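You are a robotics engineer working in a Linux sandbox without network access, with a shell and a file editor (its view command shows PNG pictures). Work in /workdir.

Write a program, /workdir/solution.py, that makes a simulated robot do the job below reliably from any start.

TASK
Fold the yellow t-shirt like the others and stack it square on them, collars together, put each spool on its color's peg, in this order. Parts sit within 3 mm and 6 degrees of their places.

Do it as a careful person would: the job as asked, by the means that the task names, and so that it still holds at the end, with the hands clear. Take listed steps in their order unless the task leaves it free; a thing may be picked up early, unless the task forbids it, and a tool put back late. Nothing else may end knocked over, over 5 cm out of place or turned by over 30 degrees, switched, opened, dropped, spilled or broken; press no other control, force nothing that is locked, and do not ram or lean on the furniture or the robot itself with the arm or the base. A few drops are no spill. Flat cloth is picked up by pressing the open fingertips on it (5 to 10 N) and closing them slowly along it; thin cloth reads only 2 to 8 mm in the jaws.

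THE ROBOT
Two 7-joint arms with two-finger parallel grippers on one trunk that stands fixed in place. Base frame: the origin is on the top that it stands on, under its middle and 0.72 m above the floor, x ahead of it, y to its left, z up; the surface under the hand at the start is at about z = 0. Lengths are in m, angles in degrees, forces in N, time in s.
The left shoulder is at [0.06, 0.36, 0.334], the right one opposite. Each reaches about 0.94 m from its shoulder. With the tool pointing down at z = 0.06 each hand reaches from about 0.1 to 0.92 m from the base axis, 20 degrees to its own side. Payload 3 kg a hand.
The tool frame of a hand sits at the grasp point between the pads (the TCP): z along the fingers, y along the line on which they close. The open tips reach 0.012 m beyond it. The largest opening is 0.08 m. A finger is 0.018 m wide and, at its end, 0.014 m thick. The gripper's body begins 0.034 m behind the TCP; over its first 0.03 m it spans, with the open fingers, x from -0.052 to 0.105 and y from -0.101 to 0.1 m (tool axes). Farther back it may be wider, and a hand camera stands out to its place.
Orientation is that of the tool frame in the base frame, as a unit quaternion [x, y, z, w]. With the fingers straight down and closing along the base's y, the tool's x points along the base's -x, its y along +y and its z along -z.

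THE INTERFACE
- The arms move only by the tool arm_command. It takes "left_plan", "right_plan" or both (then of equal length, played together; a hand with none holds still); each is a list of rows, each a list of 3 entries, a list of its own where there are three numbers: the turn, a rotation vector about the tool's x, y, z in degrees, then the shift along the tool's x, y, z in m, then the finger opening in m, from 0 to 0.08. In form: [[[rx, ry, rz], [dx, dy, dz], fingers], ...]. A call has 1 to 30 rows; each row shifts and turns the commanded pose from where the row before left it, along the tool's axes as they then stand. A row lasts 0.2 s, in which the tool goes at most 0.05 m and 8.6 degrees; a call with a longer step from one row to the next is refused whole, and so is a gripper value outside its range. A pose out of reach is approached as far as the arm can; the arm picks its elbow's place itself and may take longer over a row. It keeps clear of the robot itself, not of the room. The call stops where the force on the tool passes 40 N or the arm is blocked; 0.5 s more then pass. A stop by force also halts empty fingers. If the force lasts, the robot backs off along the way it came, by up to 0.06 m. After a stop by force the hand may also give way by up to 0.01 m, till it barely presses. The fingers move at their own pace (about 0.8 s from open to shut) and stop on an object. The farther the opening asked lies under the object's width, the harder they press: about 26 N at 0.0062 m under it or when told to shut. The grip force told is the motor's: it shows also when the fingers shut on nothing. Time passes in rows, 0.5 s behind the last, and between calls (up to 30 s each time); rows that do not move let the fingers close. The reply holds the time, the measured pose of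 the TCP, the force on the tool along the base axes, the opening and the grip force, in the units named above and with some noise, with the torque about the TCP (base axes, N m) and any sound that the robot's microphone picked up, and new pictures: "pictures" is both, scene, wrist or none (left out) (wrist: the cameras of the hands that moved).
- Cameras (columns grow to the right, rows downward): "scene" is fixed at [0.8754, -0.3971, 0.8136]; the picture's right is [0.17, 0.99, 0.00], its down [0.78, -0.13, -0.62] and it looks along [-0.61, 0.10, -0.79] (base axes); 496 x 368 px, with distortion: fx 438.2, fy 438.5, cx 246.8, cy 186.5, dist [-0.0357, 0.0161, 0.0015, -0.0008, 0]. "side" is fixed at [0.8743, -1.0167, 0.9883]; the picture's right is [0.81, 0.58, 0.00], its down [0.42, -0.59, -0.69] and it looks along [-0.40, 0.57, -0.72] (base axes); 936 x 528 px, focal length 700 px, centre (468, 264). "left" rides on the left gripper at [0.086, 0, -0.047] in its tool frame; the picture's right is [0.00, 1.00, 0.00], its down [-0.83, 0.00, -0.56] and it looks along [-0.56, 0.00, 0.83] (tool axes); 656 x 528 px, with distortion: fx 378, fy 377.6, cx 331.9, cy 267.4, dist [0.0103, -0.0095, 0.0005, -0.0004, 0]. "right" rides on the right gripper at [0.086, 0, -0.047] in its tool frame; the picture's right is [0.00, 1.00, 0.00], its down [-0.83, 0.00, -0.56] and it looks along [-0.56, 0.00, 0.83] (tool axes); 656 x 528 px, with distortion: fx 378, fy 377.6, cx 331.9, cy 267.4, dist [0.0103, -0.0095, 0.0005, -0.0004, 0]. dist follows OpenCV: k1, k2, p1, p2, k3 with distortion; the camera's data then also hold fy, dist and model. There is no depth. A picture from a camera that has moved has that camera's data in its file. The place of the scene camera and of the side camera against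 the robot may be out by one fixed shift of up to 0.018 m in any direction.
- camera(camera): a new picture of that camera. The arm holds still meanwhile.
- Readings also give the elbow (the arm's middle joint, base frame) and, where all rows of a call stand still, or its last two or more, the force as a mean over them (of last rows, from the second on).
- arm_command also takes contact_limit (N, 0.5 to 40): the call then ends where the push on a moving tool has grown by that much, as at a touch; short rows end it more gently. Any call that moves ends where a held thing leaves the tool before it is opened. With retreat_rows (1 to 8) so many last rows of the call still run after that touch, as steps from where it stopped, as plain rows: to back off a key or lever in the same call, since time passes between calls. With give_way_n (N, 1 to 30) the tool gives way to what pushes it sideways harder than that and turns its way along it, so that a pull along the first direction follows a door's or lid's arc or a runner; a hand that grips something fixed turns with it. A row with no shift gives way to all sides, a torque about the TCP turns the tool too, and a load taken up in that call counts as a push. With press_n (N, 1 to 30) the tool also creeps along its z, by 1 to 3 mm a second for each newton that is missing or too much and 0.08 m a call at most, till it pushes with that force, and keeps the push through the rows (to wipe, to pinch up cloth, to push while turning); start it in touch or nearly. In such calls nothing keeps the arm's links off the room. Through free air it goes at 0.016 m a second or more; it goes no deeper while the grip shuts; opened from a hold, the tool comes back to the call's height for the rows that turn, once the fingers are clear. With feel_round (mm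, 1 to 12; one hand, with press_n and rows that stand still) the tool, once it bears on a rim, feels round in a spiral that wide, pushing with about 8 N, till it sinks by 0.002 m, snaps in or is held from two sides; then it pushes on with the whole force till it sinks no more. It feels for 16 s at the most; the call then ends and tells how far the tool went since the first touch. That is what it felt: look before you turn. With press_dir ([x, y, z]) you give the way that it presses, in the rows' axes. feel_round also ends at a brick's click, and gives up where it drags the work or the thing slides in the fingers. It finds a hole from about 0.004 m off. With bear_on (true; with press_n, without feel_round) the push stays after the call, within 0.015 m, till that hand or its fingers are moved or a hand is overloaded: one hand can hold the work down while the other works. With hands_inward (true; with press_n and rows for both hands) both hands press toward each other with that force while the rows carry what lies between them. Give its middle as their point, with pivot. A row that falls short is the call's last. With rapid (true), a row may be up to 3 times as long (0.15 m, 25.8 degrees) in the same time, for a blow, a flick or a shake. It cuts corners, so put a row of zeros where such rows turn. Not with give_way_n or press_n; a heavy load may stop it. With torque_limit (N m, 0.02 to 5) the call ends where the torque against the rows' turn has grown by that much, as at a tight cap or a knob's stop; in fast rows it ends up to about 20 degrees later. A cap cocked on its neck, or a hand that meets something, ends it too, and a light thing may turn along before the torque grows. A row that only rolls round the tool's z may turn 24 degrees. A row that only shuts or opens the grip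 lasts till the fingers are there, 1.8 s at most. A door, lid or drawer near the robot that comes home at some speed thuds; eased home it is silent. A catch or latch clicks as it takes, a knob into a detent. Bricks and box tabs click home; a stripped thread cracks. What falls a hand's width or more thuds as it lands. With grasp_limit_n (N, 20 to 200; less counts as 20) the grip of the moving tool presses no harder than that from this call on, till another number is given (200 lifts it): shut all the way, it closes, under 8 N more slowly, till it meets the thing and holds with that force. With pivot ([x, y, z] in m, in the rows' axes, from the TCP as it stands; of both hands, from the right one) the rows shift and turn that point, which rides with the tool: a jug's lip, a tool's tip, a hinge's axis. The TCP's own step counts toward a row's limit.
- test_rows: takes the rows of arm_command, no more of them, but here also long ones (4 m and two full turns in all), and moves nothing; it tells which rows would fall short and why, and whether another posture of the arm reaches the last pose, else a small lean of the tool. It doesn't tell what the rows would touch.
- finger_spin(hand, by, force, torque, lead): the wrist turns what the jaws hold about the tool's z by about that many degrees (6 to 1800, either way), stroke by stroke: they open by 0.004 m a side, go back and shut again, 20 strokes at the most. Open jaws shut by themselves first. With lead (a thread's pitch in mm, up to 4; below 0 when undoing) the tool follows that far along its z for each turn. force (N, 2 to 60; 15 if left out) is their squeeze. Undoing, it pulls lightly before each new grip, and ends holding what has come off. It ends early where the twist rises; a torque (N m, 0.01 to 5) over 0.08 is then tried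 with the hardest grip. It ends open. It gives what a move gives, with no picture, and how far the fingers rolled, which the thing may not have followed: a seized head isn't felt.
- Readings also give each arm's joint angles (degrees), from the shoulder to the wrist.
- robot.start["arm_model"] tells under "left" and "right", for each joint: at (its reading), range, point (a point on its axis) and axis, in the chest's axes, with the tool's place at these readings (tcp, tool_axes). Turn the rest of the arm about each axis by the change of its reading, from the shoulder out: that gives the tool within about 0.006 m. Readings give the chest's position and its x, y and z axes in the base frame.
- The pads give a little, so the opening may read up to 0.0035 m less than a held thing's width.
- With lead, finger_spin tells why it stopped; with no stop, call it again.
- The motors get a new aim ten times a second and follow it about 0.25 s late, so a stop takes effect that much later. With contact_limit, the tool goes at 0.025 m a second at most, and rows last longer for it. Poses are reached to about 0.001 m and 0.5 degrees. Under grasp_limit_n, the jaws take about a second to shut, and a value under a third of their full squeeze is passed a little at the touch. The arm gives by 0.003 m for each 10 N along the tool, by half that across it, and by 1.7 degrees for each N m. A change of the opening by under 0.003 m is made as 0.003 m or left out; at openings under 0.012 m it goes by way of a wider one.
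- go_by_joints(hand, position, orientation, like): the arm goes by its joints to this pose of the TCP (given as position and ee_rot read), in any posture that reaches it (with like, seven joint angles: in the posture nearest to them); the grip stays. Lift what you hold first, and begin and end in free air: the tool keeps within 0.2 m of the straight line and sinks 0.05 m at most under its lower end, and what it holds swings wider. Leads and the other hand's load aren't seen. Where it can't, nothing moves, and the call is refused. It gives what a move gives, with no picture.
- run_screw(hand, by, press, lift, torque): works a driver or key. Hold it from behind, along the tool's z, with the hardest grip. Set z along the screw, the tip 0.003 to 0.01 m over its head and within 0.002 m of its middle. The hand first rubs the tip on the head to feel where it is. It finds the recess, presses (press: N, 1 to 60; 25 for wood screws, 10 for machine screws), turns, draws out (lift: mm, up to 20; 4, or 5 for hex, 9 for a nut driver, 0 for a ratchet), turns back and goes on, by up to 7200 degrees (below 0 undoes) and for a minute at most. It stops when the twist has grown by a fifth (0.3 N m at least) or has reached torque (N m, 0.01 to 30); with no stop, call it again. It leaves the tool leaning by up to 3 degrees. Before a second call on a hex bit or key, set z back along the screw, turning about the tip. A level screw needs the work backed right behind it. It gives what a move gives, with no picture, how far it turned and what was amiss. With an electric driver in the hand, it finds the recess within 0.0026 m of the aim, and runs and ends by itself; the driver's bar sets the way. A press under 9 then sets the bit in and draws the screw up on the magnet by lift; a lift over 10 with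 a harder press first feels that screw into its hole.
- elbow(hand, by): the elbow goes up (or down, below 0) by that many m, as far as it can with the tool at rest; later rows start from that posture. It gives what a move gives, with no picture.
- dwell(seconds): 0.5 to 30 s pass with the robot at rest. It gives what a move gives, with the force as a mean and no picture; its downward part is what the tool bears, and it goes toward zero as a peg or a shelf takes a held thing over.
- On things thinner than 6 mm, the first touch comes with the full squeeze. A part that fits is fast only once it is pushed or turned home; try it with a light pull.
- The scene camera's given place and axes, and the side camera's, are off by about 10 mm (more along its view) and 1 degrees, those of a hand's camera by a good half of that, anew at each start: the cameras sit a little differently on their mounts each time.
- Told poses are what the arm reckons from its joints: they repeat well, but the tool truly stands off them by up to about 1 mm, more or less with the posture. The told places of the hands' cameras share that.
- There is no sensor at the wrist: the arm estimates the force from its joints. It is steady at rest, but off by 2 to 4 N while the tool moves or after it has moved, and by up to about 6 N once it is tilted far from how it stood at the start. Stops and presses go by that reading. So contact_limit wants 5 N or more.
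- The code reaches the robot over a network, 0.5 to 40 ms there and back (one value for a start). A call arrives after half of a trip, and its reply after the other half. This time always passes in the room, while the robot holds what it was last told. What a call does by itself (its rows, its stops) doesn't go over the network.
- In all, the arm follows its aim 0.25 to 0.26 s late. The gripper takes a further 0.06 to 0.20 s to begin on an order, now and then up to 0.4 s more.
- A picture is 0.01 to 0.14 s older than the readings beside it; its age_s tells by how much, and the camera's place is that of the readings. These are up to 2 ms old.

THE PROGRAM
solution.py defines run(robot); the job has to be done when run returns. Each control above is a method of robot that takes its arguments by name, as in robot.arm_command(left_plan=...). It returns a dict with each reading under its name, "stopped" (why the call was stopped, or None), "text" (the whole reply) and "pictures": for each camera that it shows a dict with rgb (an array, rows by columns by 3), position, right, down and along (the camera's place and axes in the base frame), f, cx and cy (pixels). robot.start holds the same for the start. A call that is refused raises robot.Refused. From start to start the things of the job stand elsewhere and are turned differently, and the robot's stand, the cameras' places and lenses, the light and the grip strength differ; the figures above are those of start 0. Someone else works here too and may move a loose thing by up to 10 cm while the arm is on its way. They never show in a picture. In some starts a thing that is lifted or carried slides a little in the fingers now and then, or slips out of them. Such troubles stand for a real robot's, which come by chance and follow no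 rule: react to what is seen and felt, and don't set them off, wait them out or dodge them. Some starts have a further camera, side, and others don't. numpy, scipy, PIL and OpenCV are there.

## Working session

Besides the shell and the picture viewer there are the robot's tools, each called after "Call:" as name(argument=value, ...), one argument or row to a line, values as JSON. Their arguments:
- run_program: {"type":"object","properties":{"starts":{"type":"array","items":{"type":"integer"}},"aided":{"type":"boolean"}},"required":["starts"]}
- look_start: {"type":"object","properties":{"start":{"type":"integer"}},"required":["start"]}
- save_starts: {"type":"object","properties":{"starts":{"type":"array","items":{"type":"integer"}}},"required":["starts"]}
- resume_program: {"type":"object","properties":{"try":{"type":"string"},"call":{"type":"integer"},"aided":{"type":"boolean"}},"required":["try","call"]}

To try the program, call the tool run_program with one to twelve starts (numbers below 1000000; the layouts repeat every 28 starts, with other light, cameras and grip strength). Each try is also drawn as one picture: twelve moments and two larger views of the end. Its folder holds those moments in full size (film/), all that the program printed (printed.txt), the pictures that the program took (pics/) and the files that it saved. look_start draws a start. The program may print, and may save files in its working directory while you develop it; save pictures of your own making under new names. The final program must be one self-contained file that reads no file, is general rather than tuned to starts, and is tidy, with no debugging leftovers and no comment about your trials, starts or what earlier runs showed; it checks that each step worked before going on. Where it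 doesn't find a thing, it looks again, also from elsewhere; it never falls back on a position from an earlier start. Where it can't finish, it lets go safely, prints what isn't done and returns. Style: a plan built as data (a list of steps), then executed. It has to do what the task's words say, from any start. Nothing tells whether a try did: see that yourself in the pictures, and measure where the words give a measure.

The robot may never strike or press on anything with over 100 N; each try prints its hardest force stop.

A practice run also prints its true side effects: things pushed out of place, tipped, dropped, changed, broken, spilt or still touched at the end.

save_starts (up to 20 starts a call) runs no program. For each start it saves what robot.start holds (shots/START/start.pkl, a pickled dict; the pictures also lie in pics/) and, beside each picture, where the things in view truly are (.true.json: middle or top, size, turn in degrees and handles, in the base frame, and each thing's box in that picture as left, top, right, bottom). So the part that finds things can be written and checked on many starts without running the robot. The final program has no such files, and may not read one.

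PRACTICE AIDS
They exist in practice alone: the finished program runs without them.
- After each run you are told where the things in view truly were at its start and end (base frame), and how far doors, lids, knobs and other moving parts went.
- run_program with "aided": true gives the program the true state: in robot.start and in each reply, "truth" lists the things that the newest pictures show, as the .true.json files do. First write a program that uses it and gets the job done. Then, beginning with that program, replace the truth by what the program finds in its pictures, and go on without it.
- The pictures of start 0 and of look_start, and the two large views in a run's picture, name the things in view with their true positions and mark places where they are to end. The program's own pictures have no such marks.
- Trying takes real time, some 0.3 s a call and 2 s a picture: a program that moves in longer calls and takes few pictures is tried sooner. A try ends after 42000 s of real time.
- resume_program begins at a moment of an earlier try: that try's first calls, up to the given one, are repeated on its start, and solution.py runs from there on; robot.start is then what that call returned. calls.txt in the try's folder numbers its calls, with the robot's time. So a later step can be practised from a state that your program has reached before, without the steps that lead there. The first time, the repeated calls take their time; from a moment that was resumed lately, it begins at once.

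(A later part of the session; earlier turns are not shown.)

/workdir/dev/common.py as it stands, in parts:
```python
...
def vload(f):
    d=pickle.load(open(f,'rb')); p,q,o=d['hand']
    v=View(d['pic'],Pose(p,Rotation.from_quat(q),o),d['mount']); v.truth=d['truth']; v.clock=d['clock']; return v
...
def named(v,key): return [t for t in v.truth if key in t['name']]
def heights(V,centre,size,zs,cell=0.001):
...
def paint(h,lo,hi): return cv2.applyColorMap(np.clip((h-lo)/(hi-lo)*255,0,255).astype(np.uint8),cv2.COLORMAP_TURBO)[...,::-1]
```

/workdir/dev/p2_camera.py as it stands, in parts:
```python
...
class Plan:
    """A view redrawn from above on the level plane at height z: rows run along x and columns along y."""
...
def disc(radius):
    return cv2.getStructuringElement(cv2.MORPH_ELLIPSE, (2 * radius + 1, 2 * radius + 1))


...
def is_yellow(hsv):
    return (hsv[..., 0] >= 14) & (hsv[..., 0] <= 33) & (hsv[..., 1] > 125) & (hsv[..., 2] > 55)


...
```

```bash
cd /workdir/dev; cat p8_run.py; echo ------; cat dbg.py ids.py e10.py e11.py common.py t_pk.py kin.py
```

```text
# ---------------------------------------------------------------- the plan

@dataclass
class Step:
    """One step of the plan. Its action checks its own result; after a failure, recover makes ready for another attempt."""
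    name: str
    action: Callable
    recover: Callable
    attempts: int = 2
    arguments: tuple = ()


LOOKING = [
    Step("find the yellow shirt", locate_shirt, raise_hands),
    Step("calibrate the right camera", learn_mount, raise_hands, arguments=("right",)),
    Step("find the pegs", measure_pegs, raise_hands),
    Step("calibrate the left camera", learn_mount, raise_hands, arguments=("left",)),
    Step("measure the pile", measure_pile, raise_hands),
    Step("measure the shirt", measure_shirt, raise_hands),
]
FOLDING = [
    Step("fold the shirt's left side in", fold_side_in, lay_cloth_down, attempts=3),
    Step("fold the shirt's right side in", turn_over, lay_cloth_down),
    Step("lay the shirt folded on the pile", stack, lay_cloth_down),
    Step("have the shirt square on the pile", check_stack, raise_hands, attempts=1),
]
LEAVING = [Step("take the hands away", rest_hands, raise_hands)]


def spool_steps(job):
    return [Step(f"put the {peg.name} spool on its peg", put_on_peg, put_spool_away, attempts=5, arguments=(peg,))
            for peg in job.pegs]


def perform(job, step):
    """Try a step till it works; returns whether it did."""
    troubles = (StepFailed, job.rig.robot.Refused)
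    for attempt in range(1, step.attempts + 1):
        try:
            step.action(job, *step.arguments)
            return True
        except troubles as trouble:
            print(f"{step.name}, attempt {attempt}: {trouble}"[:130], "t=%.0f" % job.rig.reply["clock"])  # DEV
        try:
            step.recover(job)
        except troubles as trouble:
            print(f"{step.name}, recovery: {trouble}")
    return False


def execute(job, steps):
    """Perform steps that build on each other; returns those that are left undone."""
    return list(itertools.dropwhile(lambda step: perform(job, step), steps))


def run(robot):
    job = Job(Rig(robot))
    undone = execute(job, LOOKING + FOLDING)
    undone += [step for step in spool_steps(job) + LEAVING if not perform(job, step)]
    for step in undone:
        print("Not done:", step.name)
    if not job.pegs:
        print("Not done: put the spools on their pegs")
------

import pickle
_look, _attempt, _n = Rig.look, Rig.attempt, [0]
def look(self, hand):
    v = _look(self, hand)
    pickle.dump(dict(pic=v.picture, hand=(v.hand.position, v.hand.rotation.as_quat(), v.hand.opening), mount=self.mounts[hand], clock=self.reply["clock"], truth=self.reply.get("truth")), open("v%03d%s.pkl" % (_n[0], hand[0]), "wb"))
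    _n[0] += 1
    return v
def attempt(self, paths, step=0.045, **options):
    why = _attempt(self, paths, step, **options)
    with open("log.txt", "a") as f:
        f.write("t=%.1f v%d %s %s | " % (self.reply["clock"], _n[0], options, why) + " ".join("%s %s F=%s gap=%.4f g=%.0f" % (h[0], self.pose(h).position.round(4), np.round(self.reply[h + "_ft_force"], 1), self.pose(h).opening, self.reply[h + "_grip_force"]) for h in paths) + "\n")
        if why: f.write(self.reply["text"] + "\n")
    if why and not options.get("contact_limit"): print("  ! t=%.0f" % self.reply["clock"], why[:90], [l[:170] for l in self.reply["text"].split("\n") if "out of reach" in l])
    return why
Rig.look, Rig.attempt = look, attempt
IDS = {0: [0.8754, -0.3971, 0.8136], 1: [1.2608, -0.1727, 0.9162], 2: [0.1766, -0.7699, 0.8107], 3: [0.9098, 0.1975, 0.5828], 4: [-0.1072, -0.7034, 0.6886], 5: [0.954, -0.5144, 0.6561], 6: [0.8395, -0.5632, 0.7182], 7: [1.0747, -0.5999, 0.9582], 8: [0.8104, -0.684, 0.687], 9: [0.8312, -0.6467, 0.7023], 10: [0.2524, -0.9256, 0.6238], 11: [0.6897, -0.6378, 0.8031], 12: [1.0555, -0.6178, 1.0279], 13: [-0.084, -0.6499, 0.8184], 14: [0.7542, -0.5781, 0.743], 15: [0.0676, -0.8642, 0.6389], 16: [0.3832, -0.9518, 0.8393], 17: [0.9836, -0.5067, 0.604], 18: [1.1012, -0.4706, 1.0684], 19: [0.7389, -1.1026, 0.9277], 20: [0.8604, -0.6408, 0.6847], 21: [1.0546, -0.3006, 0.6598], 22: [0.2824, 0.4397, 0.6527], 23: [0.8307, 0.1729, 0.5786], 24: [-0.0625, -0.8072, 0.5665], 25: [0.4055, 0.3877, 0.5868], 26: [0.2081, -1.153, 0.8645], 27: [0.9394, 0.076, 0.5936], 28: [0.947, -0.4392, 0.7646], 29: [0.9221, -0.7283, 1.0857], 30: [0.164, -0.8271, 0.7525], 31: [0.705, -0.6531, 0.7813]}
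def start_id(robot):
    p = robot.start["pictures"]["scene"]["position"]
    return min(IDS, key=lambda s: np.linalg.norm(np.array(IDS[s]) - p))
K = dict(half=0.0, inset=0.045, lean0=30, lean1=30, peel=0.10, drag=0.0, backs=(20, 35, 50, 0), deep=0.012, roll=0)
A, B, C = {}, dict(deep=0.02), dict(deep=0.016, roll=-3)
VAR = {0: A, 4: A, 9: A, 13: A, 2: B, 5: B, 11: B, 18: B, 1: C, 3: C, 8: C, 25: C}
_s, _c, DROPS = [0], [0], {}
def shot(rig):
    _s[0] += 1
    cv2.imwrite("side%d.png" % _s[0], rig.robot.camera(camera="scene")["pictures"]["scene"]["rgb"][..., ::-1])
def carry(rig, peg, path):
    _c[0] += 1
    if _c[0] not in DROPS:
        return rig.move({"right": path}, step=0.025)
    rows = rig.rows({"right": path}, 0.025, 8.0)["right"]
    left = np.cumsum([np.linalg.norm(r[1]) for r in rows][::-1])[::-1]
    for r, l in zip(rows, left):
        if l <= DROPS[_c[0]]: r[2] = 0.045
    rig.reply = rig.robot.arm_command(right_plan=(rows + [[[0, 0, 0], [0, 0, 0], 0.045]])[:30]); rig.asked["right"] = 0.045
    raise StepFailed("test drop %s" % DROPS[_c[0]])
def _strip(job):
    o = job.cloth(); f, L = strip_frame(job)
    print("   strip", round(f.angle, 1), *[np.round(o.across(f, s), 3) for s in (0.05, 0.112, 0.41)])
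def _second(job):
    rig = job.rig
    rig.attempt({"left": [rig.shifted("left", np.array([0.0, 0.09 if rig.pose("left").position[1] < 0.1 else -0.09, -0.02]))]}); rig.look("left")
FOLDING.insert(2, Step("strip", _strip, raise_hands)); FOLDING.append(Step("second", _second, raise_hands))
_run = run
def run(robot):
    s = start_id(robot); K.update(VAR[s]); i = list(VAR).index(s); D = (0.0, 0.03, 0.06, 0.09, 0.12, 0.16)
    DROPS.update({2: D[i % 6], 6: D[(i // 2 + 3) % 6]})
    _run(robot)
def run(robot):
    DROPS.update({1: {0: 0.0, 5: 0.05, 13: 0.09, 22: 0.12}[start_id(robot)]})
    job = Job(Rig(robot)); execute(job, LOOKING[:3])
    print([perform(job, s) for s in spool_steps(job)[1:2]])
import pickle,glob,time,sys,os
for f in sorted(glob.glob('/workdir/dev/p[0-9]_*.py')): exec(open(f).read())
from vis0 import sheet
M=pickle.load(open('/workdir/dev/mounts.pkl','rb'))
S7=[0,2,3,4,9,11,13,18,22,25]
def raw(s,n,run='007'): return pickle.load(open(f'/workdir/runs/{run}_start{s}/{n}.pkl','rb'))
def view(s,n,h,run='007'):
    d=raw(s,n,run); l=d['last']
    return View(d['pic'],Pose(np.array(l[h+'_position']),Rotation.from_quat(l[h+'_ee_rot']),l[h+'_finger_gap']),M.get((s,h),np.zeros(6)))
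def tr(s,n,key,run='007'): return [t for t in raw(s,n,run)['truth'] if key in t['name']]
def vload(f):
    d=pickle.load(open(f,'rb')); p,q,o=d['hand']
    v=View(d['pic'],Pose(p,Rotation.from_quat(q),o),d['mount']); v.truth=d['truth']; v.clock=d['clock']; return v
def vs(run,s): return [vload(f) for f in sorted(glob.glob(f'/workdir/runs/{run}_start{s}/v*.pkl'))]
def named(v,key): return [t for t in v.truth if key in t['name']]
def heights(V,centre,size,zs,cell=0.001):
    sc=[]
    for z in zs:
        P=[Plan(v,centre,size,z,cell) for v in V]; W=[weave(p)*p.seen for p in P]
        n=0;t=0
        for i,j in itertools.combinations(range(len(V)),2):
            B=lambda x: cv2.GaussianBlur(x.astype(np.float32),(0,0),5)
            t=t+B(W[i]*W[j])/np.sqrt(B(W[i]**2)*B(W[j]**2)+1e-9)
        sc.append(t)
    return np.array(zs)[np.argmax(sc,0)]
def paint(h,lo,hi): return cv2.applyColorMap(np.clip((h-lo)/(hi-lo)*255,0,255).astype(np.uint8),cv2.COLORMAP_TURBO)[...,::-1]
from common import *
run=sys.argv[1]; ims=[]
for s in map(int,sys.argv[2:]):
    fs=sorted(glob.glob(f'/workdir/runs/{run}_start{s}/v*l.pkl')); V=[vload(f) for f in fs[-3:]]
    V=[v for v in V if named(v,'blue t-shirt') and v.clock>V[-1].clock-8]
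    v=V[0]; b=named(v,'blue t-shirt')[0]; y=named(v,'yellow')[0]; f=Frame(np.array(b['centre']),b['yaw']-90)
    ss,tt=np.mgrid[-150:150:.8,-140:140:.8]*.001
    im=v.sample(f.point(ss[...,None],tt[...,None],0.058))[0].copy()
    P=lambda s_,t_:(int((t_+.14)/.0008),int((s_+.15)/.0008))
    cv2.rectangle(im,P(-.1145,-.0945),P(.1145,.0945),(255,0,0),1)
    cv2.putText(im,str(s),(5,20),0,.7,(255,255,255),2); ims.append(im)
    if s==int(sys.argv[2]): print(y)
    print(s,'mid',f.local(y['centre']).round(3),y['size'],y.get('foot_top_z'))
while len(ims)%4: ims.append(0*ims[0])
cv2.imwrite('../pics/a.png',np.vstack([np.hstack(ims[i:i+4]) for i in range(0,len(ims),4)])[...,::-1])
import numpy as np, pickle
from scipy.spatial.transform import Rotation as Rot
from scipy.optimize import least_squares
class Kin:
    def __init__(self, m, chest=(0,0,0.334)):
        self.at=np.array(m['at']); self.range=np.array(m['range'])
        self.pt=np.array(m['point'])+chest; self.ax=np.array(m['axis']); self.ax/=np.linalg.norm(self.ax,axis=1)[:,None]
        self.tcp=np.array(m['tcp'])+chest; self.R=Rot.from_matrix(np.array(m['tool_axes']).T).as_matrix()
    def fk(self,q):
        R=np.eye(3); t=np.zeros(3); pts=[];axs=[]
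        Rs=Rot.from_rotvec(self.ax*np.radians(np.array(q)-self.at)[:,None]).as_matrix()
        for i in range(7):
            pts.append(R@self.pt[i]+t); axs.append(R@self.ax[i])
            t=t+R@(self.pt[i]-Rs[i]@self.pt[i]); R=R@Rs[i]
        return R@self.tcp+t,R@self.R,np.array(pts),np.array(axs)
    def ik(self,p,r,q0,w=1e-4):
        Rm=r.as_matrix()
        def f(q):
            t,R,_,_=self.fk(q)
            return np.r_[(t-p)*10,Rot.from_matrix(R@Rm.T).as_rotvec()*3,w*(q-q0)]
        s=least_squares(f,np.clip(q0,self.range[:,0]+2.1,self.range[:,1]-2.1),bounds=(self.range[:,0]+2,self.range[:,1]-2))
        return s.x,np.linalg.norm(s.fun[:6])
if __name__=='__main__':
    st=pickle.load(open('/workdir/shots/1/start.pkl','rb'))
    K={h:Kin(st['arm_model'][h]) for h in('left','right')}
    print(K['left'].fk([155.8, -46.5, -98.7, 126.5, -22.3, 64.9, 73.9])[0])
    print(K['right'].fk([-74.3, -85.5, 79.6, 173.9, 76.4, 87.5, -68.0])[0])
    print(K['right'].fk([0,0,0,90,0,90,0])[:3])
    print(K['left'].fk([0,0,0,90,0,90,0])[:3])
    from lib0 import down
    for p in [(0.25,-0.386,0.06),(0.25,-0.386,0.12),(0.25,-0.44,0.12),(0.25,-0.494,0.12),(0.31,-0.386,0.06),(0.31,-0.386,0.12)]:
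        for pitch in(0,10,20,30):
            q,e=K['right'].ik(np.array(p),down(0,pitch),np.array([0,0,0,150,0,60,0.]))
            print(p,pitch,q.round(),round(e,3))
```

```bash
cd /workdir/dev; sed -i "s/    print(s,'mid',f.local(y\['centre'\]).round(3),y\['size'\],y.get('foot_top_z'))/    print(s,'mid',f.local(y['centre']).round(3),y['top_z'],f.local(np.array(y['own_corners'])).round(3).tolist(), y.get('neck') and f.local(y['neck']).round(3))/" t_pk.py; python t_pk.py 017 0 4 9 13 2 5 11 1 3 8 25
```

```text
{'name': 'yellow t-shirt', 'centre': [0.456, 0.259, 0.054], 'corners': [[0.328, 0.313, 0.045], [0.411, 0.13, 0.062], [0.575, 0.216, 0.057], [0.516, 0.373, 0.06]], 'top_z': 0.079, 'own_corners': [[0.383, 0.169, 0.048], [0.359, 0.245, 0.047], [0.414, 0.209, 0.049], [0.392, 0.283, 0.059]], 'lies_open': 0.28, 'neck': [0.359, 0.207, 0.044]}
0 mid [ 0.007 -0.001] 0.079 [[-0.093, -0.059], [-0.088, 0.021], [-0.05, -0.032], [-0.044, 0.045]] [-0.102 -0.014]
4 mid [ 0.014 -0.001] 0.078 [[-0.077, -0.051], [-0.087, 0.037], [-0.045, -0.019], [-0.025, 0.005]] [-0.091 -0.02 ]
9 mid [0.013 0.009] 0.084 [[-0.051, -0.047], [-0.081, 0.013], [-0.04, -0.036], [-0.027, 0.05]] [-0.105  0.012]
13 mid [0.016 0.007] 0.081 [[-0.068, -0.043], [-0.089, 0.055], [-0.05, -0.037], [-0.018, 0.042]] [-0.098 -0.   ]
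2 mid [0.012 0.   ] 0.08 [[-0.058, -0.039], [-0.084, 0.028], [-0.035, -0.013], [-0.039, 0.022]] [-0.098 -0.008]
5 mid [ 0.012 -0.006] 0.077 [[-0.08, -0.066], [-0.086, 0.019], [-0.024, -0.026], [-0.048, 0.042]] [-0.101 -0.013]
11 mid [ 0.007 -0.002] 0.078 [[-0.08, -0.038], [-0.082, 0.037], [-0.051, -0.023], [-0.05, 0.026]] [-0.103 -0.024]
1 mid [0.009 0.004] 0.074 [[-0.085, -0.039], [-0.088, 0.036], [-0.068, -0.003], [-0.031, 0.031]] [-0.101 -0.01 ]
3 mid [0.011 0.004] 0.076 [[-0.083, -0.033], [-0.085, 0.023], [-0.046, -0.029], [-0.02, 0.047]] [-0.098 -0.012]
8 mid [ 0.011 -0.004] 0.079 [[-0.084, -0.071], [-0.076, 0.035], [-0.04, -0.005], [-0.043, 0.015]] [-0.096 -0.013]
25 mid [0.01  0.006] 0.081 [[-0.085, -0.055], [-0.072, 0.071], [-0.053, -0.01], [-0.043, 0.015]] [-0.098  0.012]
```

View /workdir/pics/a.png

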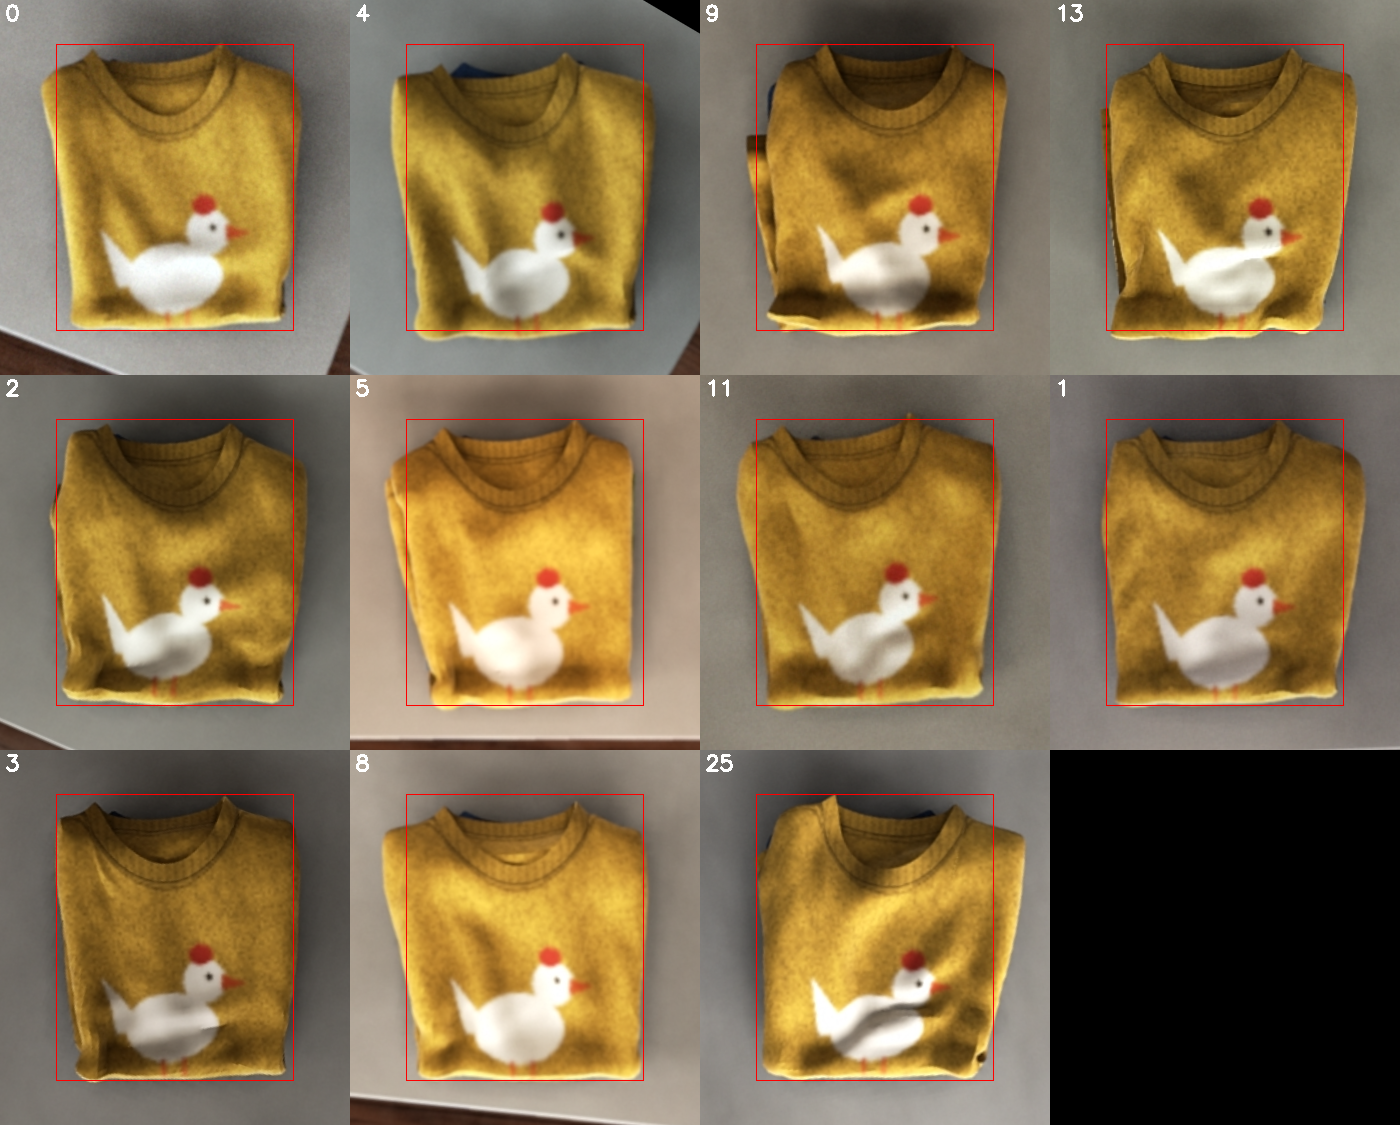

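```bash
cd /workdir/runs; for s in 0 4 9 13 2 5 11 18 1 3 8 25; do echo "== $s: $(grep -E 'strip|gaps|lean|packet|thin' 017_start$s/printed.txt | sed 's/array//g; s/np.float64//g; s/  */ /g' | tr '\n' '|')"; done; cat /workdir/dev/t_h.py; ls 017_start0 | head -80 | tr '\n' ' '
```

```text
== 0:  strip -2.2 [-0.085 0.085] [-0.085 0.087] [-0.088 0.088]| gaps [0.0065, 0.0063] spread [ 0.043 -0.043]| lean 20 (30, 0)| packet [-0.005 -0.015] [0.002 0.011] [([-0.104, 0.101]), ([-0.083, 0.09 ])]|
== 4:  strip -1.7 [-0.089 0.089] [-0.092 0.091] [-0.088 0.089]| gaps [0.0066, 0.0064] spread [ 0.044 -0.044]| lean 20 (30, -20)| packet [ 0.001 -0.014] [0.008 0.014] [([-0.105, 0.104]), ([-0.087, 0.087])]|
== 9:  strip 0.5 [-0.083 0.083] [-0.085 0.084] [-0.077 0.077]| thin [0.005, 0.0043]| thin [0.0069, 0.004]| gaps [0.0066, 0.0043] spread [ 0.048 -0.054]| lean 20 (30, 0)| packet [-0.007 -0.012] [0.006 0.017] [([-0.08 , 0.106]), ([-0.083, 0.087])]| ! t=293 stopped in row 2 (right hand): the held thing left the tool; the commanded pose is now the []|put the green spool on its peg, attempt 2: stopped in row 2 (right hand): the held thing left the tool; the commanded pose is now t=293| ! t=375 stopped in row 3 (right hand): the held thing left the tool; the commanded pose is now the []|put the orange spool on its peg, attempt 1: stopped in row 3 (right hand): the held thing left the tool; the commanded pose is now t=375|
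== 13:  strip 0.1 [-0.081 0.081] [-0.088 0.083] [-0.076 0.076]| thin [0.0037, 0.0035]| thin [0.0053, 0.0035]| thin [0.0065, 0.0047]| thin [0.0065, 0.0045]| gaps [0.0063, 0.004] spread [ 0.037 -0.053]| lean 35 (30, 0)| packet [-0.003 -0.009] [0.01 0.016] [([-0.093, 0.106]), ([-0.086, 0.085])]|
== 2:  strip 0.4 [-0.089 0.089] [-0.09 0.09] [-0.089 0.09 ]| gaps [0.0063, 0.0069] spread [ 0.046 -0.046]| lean 20 (30, 0)| packet [-0.002 -0.009] [0.003 0.015] [([-0.089, 0.105]), ([-0.087, 0.089])]| ! t=253 stopped in row 16 (right hand): the held thing left the tool; the commanded pose is now th []|put the green spool on its peg, attempt 2: stopped in row 16 (right hand): the held thing left the tool; the commanded pose is now t=253| ! t=464 stopped in row 16 (right hand): the held thing left the tool; the commanded pose is now th []|put the orange spool on its peg, attempt 2: stopped in row 16 (right hand): the held thing left the tool; the commanded pose is no t=464|
== 5:  strip 0.4 [-0.085 0.085] [-0.087 0.086] [-0.085 0.085]| thin [0.008, 0.0055]| gaps [0.008, 0.0075] spread [ 0.037 -0.047]| lean 20 (30, 0)| packet [-0.007 -0.022] [ 0.008 -0. ] [([-0.11 , 0.088]), ([-0.082, 0.084])]| ! t=667 stopped in row 4 (right hand): the held thing left the tool; the commanded pose is now the []|put the orange spool on its peg, attempt 1: stopped in row 4 (right hand): the held thing left the tool; the commanded pose is now t=667| ! t=857 stopped in row 3 (right hand): the held thing left the tool; the commanded pose is now the []|put the purple spool on its peg, attempt 1: stopped in row 3 (right hand): the held thing left the tool; the commanded pose is now t=857|
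== 11:  strip 0.3 [-0.089 0.089] [-0.088 0.09 ] [-0.087 0.088]| gaps [0.0076, 0.0059] spread [ 0.043 -0.043]| lean 20 (30, 0)| packet [-0.012 -0.02 ] [0.005 0.012] [([-0.108, 0.1 ]), ([-0.089, 0.085])]|
== 18:  strip -2.4 [-0.076 0.077] [-0.071 0.074] [-0.04 0.044]|
== 1:  strip 0.2 [-0.091 0.091] [-0.095 0.092] [-0.09 0.09]| gaps [0.0069, 0.0073] spread [ 0.045 -0.045]| lean 20 (30, 0)| packet [-0.004 -0.009] [0.002 0.023] [([-0.093, 0.112]), ([-0.089, 0.091])]|
== 3:  strip -2.6 [-0.084 0.084] [-0.085 0.087] [-0.089 0.09 ]| gaps [0.0065, 0.0076] spread [ 0.04 -0.041]| lean 35 (30, 0)| packet [-0.003 -0.003] [0.002 0.012] [([-0.093, 0.101]), ([-0.082, 0.09 ])]|
== 8:  strip -4.2 [-0.091 0.092] [-0.093 0.095] [-0.096 0.095]| gaps [0.0073, 0.0064] spread [ 0.05 -0.049]| lean 20 (30, 0)| packet [ 0.002 -0.023] [0.002 0.009] [([-0.113, 0.097]), ([-0.089, 0.09 ])]|
== 25:  strip 0.2 [-0.087 0.087] [-0.092 0.09 ] [-0.092 0.092]| gaps [0.0067, 0.0067] spread [ 0.045 -0.046]| lean 20 (30, 0)| packet [-0.007 -0.003] [0.001 0.032] [([-0.091, 0.122]), ([-0.089, 0.093])]|
from common import *
np.set_printoptions(linewidth=200,suppress=True)
for s,n in ((9,'sp1'),(11,'sp1'),(4,'sp0'),(4,'sp1'),(0,'sp1'),(18,'sp1')):
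    v=view(s,n,'right'); T=tr(s,n,'darning'); tops=spool_tops(v,[0.44,-0.5])
    print(s,n,'fp',[p.round(3) for p in tops if min(distance(t['centre'],p) for t in T)>0.005],'miss',[(t['name'][:5],t['centre'],v.project(at_height(t['centre'],.044)).round()) for t in T if min(distance(t['centre'],p) for p in tops)>0.005])
COL=pickle.load(open('col.pkl','rb'))
names=['red','green','white','blue','orange','purple']
img=np.full((900,1800,3),255,np.uint8)
def ch(c): 
    l=np.log(np.asarray(c,float)+4); return np.array([l[0]-l[1],l[2]-l[1]])
cols=dict(red=(255,0,0),green=(0,160,0),white=(120,120,120),blue=(0,0,255),orange=(255,150,0),purple=(160,0,200))
for s in S7:
    w=COL[s,'peg'][2]
    for k in (0,1):
        f=lambda c: tuple(int(x) for x in ((ch(c)-k*ch(w))*[220,-220]+[900*k+350,450]))
        for n,c,m in COL[s]: cv2.circle(img,f(c),4,cols[n],-1)
        for n,c in zip(names,COL[s,'peg']): cv2.circle(img,f(c),9,cols[n],2)
cv2.imwrite('../pics/a.png',cv2.resize(img,None,fx=.8,fy=.8,interpolation=cv2.INTER_AREA)[...,::-1])
calls.txt film film.png log.txt pics printed.txt side1.png side2.png solution.py v000l.pkl v001r.pkl v002r.pkl v003r.pkl v004r.pkl v005r.pkl v006r.pkl v007l.pkl v008l.pkl v009l.pkl v010l.pkl v011l.pkl v012l.pkl v013l.pkl v014l.pkl v015l.pkl v016l.pkl v017l.pkl v018r.pkl v019l.pkl v020l.pkl v021l.pkl v022r.pkl v023r.pkl v024r.pkl v025r.pkl v026r.pkl v027r.pkl v028r.pkl v029r.pkl v030r.pkl v031r.pkl v032r.pkl v033r.pkl v034r.pkl v035r.pkl v036r.pkl v037r.pkl v038r.pkl v039r.pkl v040r.pkl v041r.pkl v042r.pkl v043r.pkl v044r.pkl v045r.pkl v046r.pkl v047r.pkl v048r.pkl v049r.pkl v050r.pkl v051r.pkl v052r.pkl v053r.pkl 
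```

```bash
cd /workdir/dev; cat > t_n.py <<'E'
from common import *
run=sys.argv[1]; ims=[]
for s in map(int,sys.argv[2:]):
    fs=sorted(glob.glob(f'/workdir/runs/{run}_start{s}/v*l.pkl')); V=[vload(f) for f in fs[-3:]]
    V=[v for v in V if named(v,'blue t-shirt') and v.clock>V[-1].clock-8]
    b=named(V[0],'blue t-shirt')[0]; c=np.array(b['centre'])
    h=heights(V,c,(0.3,0.3),np.arange(0.03,0.095,0.002))
    P=Plan(V[0],c,(0.3,0.3),0.06); im=paint(h,0.04,0.09).copy(); m=cv2.morphologyEx(is_yellow(P.hsv).astype(np.uint8),cv2.MORPH_CLOSE,disc(5))>0; im[~m]=0
    cv2.putText(im,str(s),(5,20),0,.7,(255,255,255),2); ims.append(np.vstack([P.rgb,im]))
    print(s,np.percentile(h[m],[5,25,50,75,95]))
cv2.imwrite('../pics/a.png',np.hstack(ims)[...,::-1])
E
python t_n.py 017 0 5 1 3 25
```

```text
0 [0.054 0.062 0.064 0.068 0.072]
5 [0.05  0.062 0.066 0.07  0.074]
1 [0.054 0.062 0.066 0.07  0.072]
3 [0.056 0.062 0.066 0.068 0.072]Traceback (most recent call last):
  File "/workdir/dev/t_n.py", line 8, in <module>
    P=Plan(V[0],c,(0.3,0.3),0.06); im=paint(h,0.04,0.09).copy(); m=cv2.morphologyEx(is_yellow(P.hsv).astype(np.uint8),cv2.MORPH_CLOSE,disc(5))>0; im[~m]=0
                                      ~~~~~^^^^^^^^^^^^^
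  File "/workdir/dev/common.py", line 26, in paint
    def paint(h,lo,hi): return cv2.applyColorMap(np.clip((h-lo)/(hi-lo)*255,0,255).astype(np.uint8),cv2.COLORMAP_TURBO)[...,::-1]
                               ~~~~~~~~~~~~~~~~~^^^^^^^^^^^^^^^^^^^^^^^^^^^^^^^^^^^^^^^^^^^^^^^^^^^^^^^^^^^^^^^^^^^^^^^
cv2.error: OpenCV(4.12.0) :-1: error: (-5:Bad argument) in function 'applyColorMap'
> Overload resolution failed:
>  - src is not a numpy array, neither a scalar
>  - src is not a numpy array, neither a scalar
>  - Expected Ptr<cv::UMat> for argument 'src'
>  - Expected Ptr<cv::UMat> for argument 'src'
```

```bash
cd /workdir/runs/017_start18; cat printed.txt | cut -c1-220 | head -30; grep -n "meet" log.txt | cut -c1-420 | head -5; grep -n "^t=" log.txt | sed -n 18,45p | cut -c1-230
```

```text
  ! t=121 a pose is out of reach ['left hand out of reach, approached as far as the arm can: row 6 (row 6: the arm would meet the other arm; short by 0.016 m and 0.0 degrees)']
fold the shirt's right side in, attempt 1: a pose is out of reach t=121
  ! t=124 a pose is out of reach ['left hand out of reach, approached as far as the arm can: row 1 (row 1: the arm would meet the other arm; short by 0.037 m and 0.0 degrees)']
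   strip -2.4 [-0.076  0.077] [-0.071  0.074] [-0.04   0.044]
  ! t=165 stopped in row 5 (right hand): the force on the tool passed its limit at 58 N (the reading []
lay the shirt folded on the pile, attempt 1: stopped in row 5 (right hand): the force on the tool passed its limit at 58 N (the re t=165
  ! t=181 stopped in row 5 (left hand): the force on the tool passed its limit at 59 N (the readings []
lay the shirt folded on the pile, attempt 2: stopped in row 5 (left hand): the force on the tool passed its limit at 59 N (the rea t=181
    survey 3 [] 0
put the red spool on its peg, attempt 1: the spools no longer stand where they did t=205
    survey 3 [] 0
put the white spool on its peg, attempt 1: test drop 0.03 t=252
    survey 3 [('wh', [0.278, -0.497, 0.043], None)] 0
    feel 2 0.0331
put the purple spool on its peg, attempt 1: test drop 0.0 t=351
  ! t=360 a pose is out of reach ['right hand out of reach, approached as far as the arm can: row 5 (row 5: joint 1 at its end (1 is at the shoulder); short by 0.006 m and 1.0 degrees)']
    survey 3 [('pu', [0.329, -0.499, 0.043], None)] 0
Not done: lay the shirt folded on the pile
Not done: have the shirt square on the pile
Not done: second
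51:left hand out of reach, approached as far as the arm can: row 6 (row 6: the arm would meet the other arm; short by 0.016 m and 0.0 degrees)
75:left hand out of reach, approached as far as the arm can: row 1 (row 1: the arm would meet the other arm; short by 0.037 m and 0.0 degrees)
18:t=52.4 v11 {} None | l [0.4475 0.2182 0.3708] F=[-1.5  2.5  0.6] gap=0.0800 g=0
19:t=56.2 v13 {} None | l [0.4584 0.2166 0.3016] F=[-0.6  2.8  2.6] gap=0.0800 g=0
20:t=60.3 v14 {} None | l [ 0.418  -0.1611  0.4513] F=[-0.4  2.1  1.2] gap=0.0800 g=0
21:t=63.2 v15 {} None | r [ 0.47   -0.499   0.2996] F=[-1.6  1.4  0. ] gap=0.0800 g=0
22:t=64.0 v15 {} None | l [ 0.4214 -0.1554  0.4512] F=[0.2 1.3 2.7] gap=0.0800 g=0
23:t=69.0 v16 {} None | l [0.2817 0.0819 0.0878] F=[-0.6  1.3  1.6] gap=0.0421 g=0 r [0.5642 0.0012 0.0883] F=[ 0.7  1.2 -2.3] gap=0.0421 g=0
24:t=70.7 v16 {} None | l [0.2791 0.0832 0.0187] F=[-1.   0.8  2.4] gap=0.0421 g=0 r [0.5644 0.0033 0.0197] F=[-1.6  1.3 -1.4] gap=0.0421 g=0
25:t=72.3 v16 {'press_n': 7.0} None | l [0.2786 0.0828 0.0159] F=[-0.1  1.9  5.8] gap=0.0417 g=0 r [0.5653 0.0043 0.0145] F=[-2.2 -0.4  6.6] gap=0.0421 g=0
26:t=74.3 v16 {'press_n': 7.0} None | l [0.2783 0.0685 0.0161] F=[-0.5  2.3  4.2] gap=0.0121 g=0 r [ 0.5655 -0.0102  0.0144] F=[-1.3 -1.7 10.9] gap=0.0101 g=2
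27:t=80.4 v16 {} None | l [0.2785 0.0685 0.0171] F=[-1.   0.5  1.8] gap=0.0023 g=9 r [ 0.5647 -0.011   0.0147] F=[0.6 1.  5. ] gap=0.0035 g=44
28:t=83.0 v16 {} None | l [ 0.2791 -0.0855  0.1573] F=[ 0.1  2.7 -0.6] gap=0.0020 g=8 r [ 0.5661 -0.0859  0.0798] F=[ 0.1  0.5 -0.6] gap=0.0035 g=44
29:t=85.1 v16 {} None | l [ 0.2783 -0.228   0.0512] F=[0.6 2.4 1.4] gap=0.0020 g=8 r [ 0.566  -0.155   0.0514] F=[ 0.5  0.7 -0.2] gap=0.0031 g=44
30:t=88.2 v16 {} None | l [ 0.2778 -0.2621  0.121 ] F=[ 0.6  1.4 -0.4] gap=0.0300 g=0 r [ 0.5666 -0.1915  0.1211] F=[-0.3 -0.1  0. ] gap=0.0304 g=0
31:t=89.4 v16 {} None | l [ 0.2778 -0.2628  0.1499] F=[-0.3  1.6 -0.3] gap=0.0300 g=0 r [ 0.5666 -0.1906  0.1497] F=[-0.8  2.1 -1. ] gap=0.0304 g=0
32:t=92.3 v16 {} None | r [ 0.4708 -0.4999  0.3012] F=[-1.5 -0.7 -0.3] gap=0.0800 g=0
33:t=94.4 v16 {} None | l [ 0.4223 -0.154   0.4504] F=[-0.8  2.   2.1] gap=0.0800 g=0
34:t=99.1 v17 {} None | l [ 0.2127 -0.0888  0.0881] F=[0.2 1.8 1.6] gap=0.0421 g=0 r [ 0.5553 -0.0946  0.0893] F=[-0.5  1.3  0.3] gap=0.0421 g=0
35:t=100.0 v17 {} None | l [ 0.2136 -0.0878  0.0191] F=[-0.5  2.3  2.8] gap=0.0421 g=0 r [ 0.5536 -0.0921  0.0192] F=[0.  2.  0.3] gap=0.0421 g=0
36:t=101.5 v17 {'press_n': 7.0} None | l [ 0.2132 -0.0878  0.0182] F=[0.4 3.1 6.6] gap=0.0421 g=0 r [ 0.5542 -0.0916  0.0161] F=[-0.9 -0.1  6.7] gap=0.0421 g=1
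37:t=103.6 v17 {'press_n': 7.0} None | l [ 0.2129 -0.1024  0.0181] F=[1.1 4.  6.8] gap=0.0105 g=0 r [ 0.5541 -0.105   0.0163] F=[-0.1  2.8  7.6] gap=0.0121 g=0
38:t=109.7 v17 {} None | l [ 0.2127 -0.1026  0.0194] F=[0.8 1.8 1.7] gap=0.0043 g=44 r [ 0.5532 -0.1066  0.0172] F=[0.4 0.7 3. ] gap=0.0027 g=13
39:t=113.4 v17 {} None | l [ 0.2138 -0.0178  0.1602] F=[-0.3  3.   1.3] gap=0.0043 g=45 r [ 0.5549 -0.0158  0.1533] F=[-0.1  1.4 -1.4] gap=0.0027 g=13
40:t=118.6 v19 {} None | l [ 0.2106 -0.1598  0.0512] F=[0.2 2.4 0.4] gap=0.0043 g=44 r [ 0.5558 -0.1669  0.0519] F=[ 0.8  1.7 -1.7] gap=0.0027 g=14
41:t=120.7 v19 {} a pose is out of reach | l [ 0.2104 -0.1947  0.1052] F=[-0.5  1.6 -1.1] gap=0.0300 g=0 r [ 0.5552 -0.2029  0.1215] F=[ 0.5 -1.  -1.5] gap=0.0296 g=0
64:t=122.8 v19 {} None | l [ 0.2104 -0.1947  0.1051] F=[-0.4  1.6 -0.8] gap=0.0402 g=0 r [ 0.5553 -0.2029  0.1214] F=[ 0.5 -1.  -1.5] gap=0.0398 g=0
65:t=124.0 v19 {} a pose is out of reach | l [ 0.2103 -0.1946  0.105 ] F=[-0.4  1.6 -1.1] gap=0.0402 g=0 r [ 0.5556 -0.2036  0.1513] F=[-0.4  0.1 -1.1] gap=0.0398 g=0
88:t=126.1 v19 {} None | r [ 0.4709 -0.5     0.2994] F=[-0.8  1.8 -1.5] gap=0.0796 g=0
89:t=128.6 v19 {} None | l [ 0.4216 -0.1537  0.452 ] F=[-0.8  2.1  0.5] gap=0.0800 g=0
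```

```bash
cd /workdir/runs/017_start18; sed -n 41,63p log.txt | cut -c1-200; cd /workdir; python - <<'E'
import cv2,glob
fs=sorted(glob.glob('runs/017_start18/film/*')); print(fs)
E
for s in 0 4 9 13 2 5 11 1 3 8 25; do echo $s $(grep -n "^t=" runs/017_start$s/log.txt | grep -E "v19 " | head -3 | tail -2| sed -E 's/F=\[[^]]*\]//g; s/g=[0-9]+//g' | cut -c1-150); done
```

```text
t=120.7 v19 {} a pose is out of reach | l [ 0.2104 -0.1947  0.1052] F=[-0.5  1.6 -1.1] gap=0.0300 g=0 r [ 0.5552 -0.2029  0.1215] F=[ 0.5 -1.  -1.5] gap=0.0296 g=0
clock: 120.7
left_position: [0.2104, -0.1947, 0.1052]
left_ee_rot: [-0.006, 0.984, 0.173, -0.043]
left_ft_force: [-0.5, 1.6, -1.1]
left_ft_torque: [-0.1, 0.02, 0.05]
left_finger_gap: 0.03
left_grip_force: 0.1
left_joint angles: [20.1, 64.8, 69.6, 99.7, -55.2, 84.7, 108.3]
left_elbow: [0.3142, 0.1849, 0.4419]
left hand out of reach, approached as far as the arm can: row 6 (row 6: the arm would meet the other arm; short by 0.016 m and 0.0 degrees)
right_position: [0.5552, -0.2029, 0.1215]
right_ee_rot: [-0.016, 0.98, 0.171, -0.103]
right_ft_force: [0.5, -1.0, -1.5]
right_ft_torque: [0.06, 0.0, -0.24]
right_finger_gap: 0.0296
right_grip_force: 0.0
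right_joint angles: [-42.5, 31.9, 54.4, 128.1, -6.4, 41.6, 12.7]
right_elbow: [0.2589, -0.4511, 0.5771]
left joints allow a turn about the tool's z of: [300.0, -20.0]
right joints allow a turn about the tool's z of: [120.0, 0.0]
chest position: [-0.0, 0.0001, 0.334]
chest axes: [[1.0, 0.0, 0.0], [0.0, 1.0, 0.0], [0.0, 0.0, 1.0]]
['runs/017_start18/film/00_0s.png', 'runs/017_start18/film/01_25s.png', 'runs/017_start18/film/02_41s.png', 'runs/017_start18/film/03_69s.png', 'runs/017_start18/film/04_94s.png', 'runs/017_start18/film/05_116s.png', 'runs/017_start18/film/06_146s.png', 'runs/017_start18/film/07_175s.png', 'runs/017_start18/film/08_220s.png', 'runs/017_start18/film/09_276s.png', 'runs/017_start18/film/10_338s.png', 'runs/017_start18/film/11_405s.png']
0 42:t=122.2 v19 {} None | l [ 0.2099 -0.1921 0.1208] gap=0.0296 r [ 0.5556 -0.2157 0.1211] gap=0.0302 43:t=124.2 v19 {} None | l [ 0.2098 -0.1929 0.1501] gap=0.0296 r [ 0.556 -0.2158 0.1492] gap=0.0302
4 43:t=118.2 v19 {} None | l [ 0.21 -0.0941 0.1216] gap=0.0302 r [ 0.5565 -0.1172 0.1209] gap=0.0298 44:t=120.2 v19 {} None | l [ 0.2106 -0.0952 0.1503] gap=0.0302 r [ 0.5567 -0.1182 0.1497] gap=0.0298
9
13 41:t=115.3 v19 {} None | l [ 0.2098 -0.1962 0.1219] gap=0.0302 r [ 0.5561 -0.209 0.1216] gap=0.0300 42:t=117.2 v19 {} None | l [ 0.21 -0.1977 0.1489] gap=0.0302 r [ 0.5565 -0.2089 0.1505] gap=0.0300
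2 41:t=119.2 v19 {} None | l [ 0.2102 -0.1458 0.1215] gap=0.0304 r [ 0.5562 -0.1594 0.1203] gap=0.0296 42:t=120.5 v19 {} None | l [ 0.2101 -0.1456 0.1499] gap=0.0304 r [ 0.5559 -0.1591 0.1501] gap=0.0296
5 41:t=116.2 v19 {} None | l [ 0.2099 -0.1056 0.1209] gap=0.0302 r [ 0.5567 -0.0985 0.1204] gap=0.0302 42:t=117.3 v19 {} None | l [ 0.2106 -0.1053 0.15 ] gap=0.0302 r [ 0.557 -0.0984 0.1509] gap=0.0302
11 41:t=112.6 v19 {} None | l [ 0.2113 -0.0994 0.1214] gap=0.0300 r [ 0.5579 -0.0995 0.1216] gap=0.0300 42:t=113.8 v19 {} None | l [ 0.2115 -0.0992 0.1493] gap=0.0300 r [ 0.5578 -0.0991 0.1506] gap=0.0300
1 41:t=116.2 v19 {} None | l [ 0.2126 -0.0938 0.1215] gap=0.0298 r [ 0.5584 -0.0982 0.122 ] gap=0.0300 42:t=117.5 v19 {} None | l [ 0.2128 -0.0942 0.1504] gap=0.0298 r [ 0.5583 -0.0978 0.1492] gap=0.0300
3 41:t=115.5 v19 {} None | l [ 0.2082 -0.0865 0.1215] gap=0.0299 r [ 0.5559 -0.1065 0.1209] gap=0.0295 42:t=116.6 v19 {} None | l [ 0.2089 -0.0872 0.1506] gap=0.0299 r [ 0.5563 -0.1072 0.1501] gap=0.0295
8 41:t=120.4 v19 {} None | l [ 0.2107 -0.095 0.121 ] gap=0.0299 r [ 0.5574 -0.1276 0.1216] gap=0.0304 42:t=121.5 v19 {} None | l [ 0.2115 -0.0955 0.1494] gap=0.0299 r [ 0.5581 -0.128 0.1504] gap=0.0304
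25 41:t=114.1 v19 {} None | l [ 0.2103 -0.1969 0.1204] gap=0.0300 r [ 0.5565 -0.1977 0.1211] gap=0.0300 42:t=115.2 v19 {} None | l [ 0.2098 -0.1971 0.1507] gap=0.0300 r [ 0.5562 -0.1982 0.1492] gap=0.0300
```

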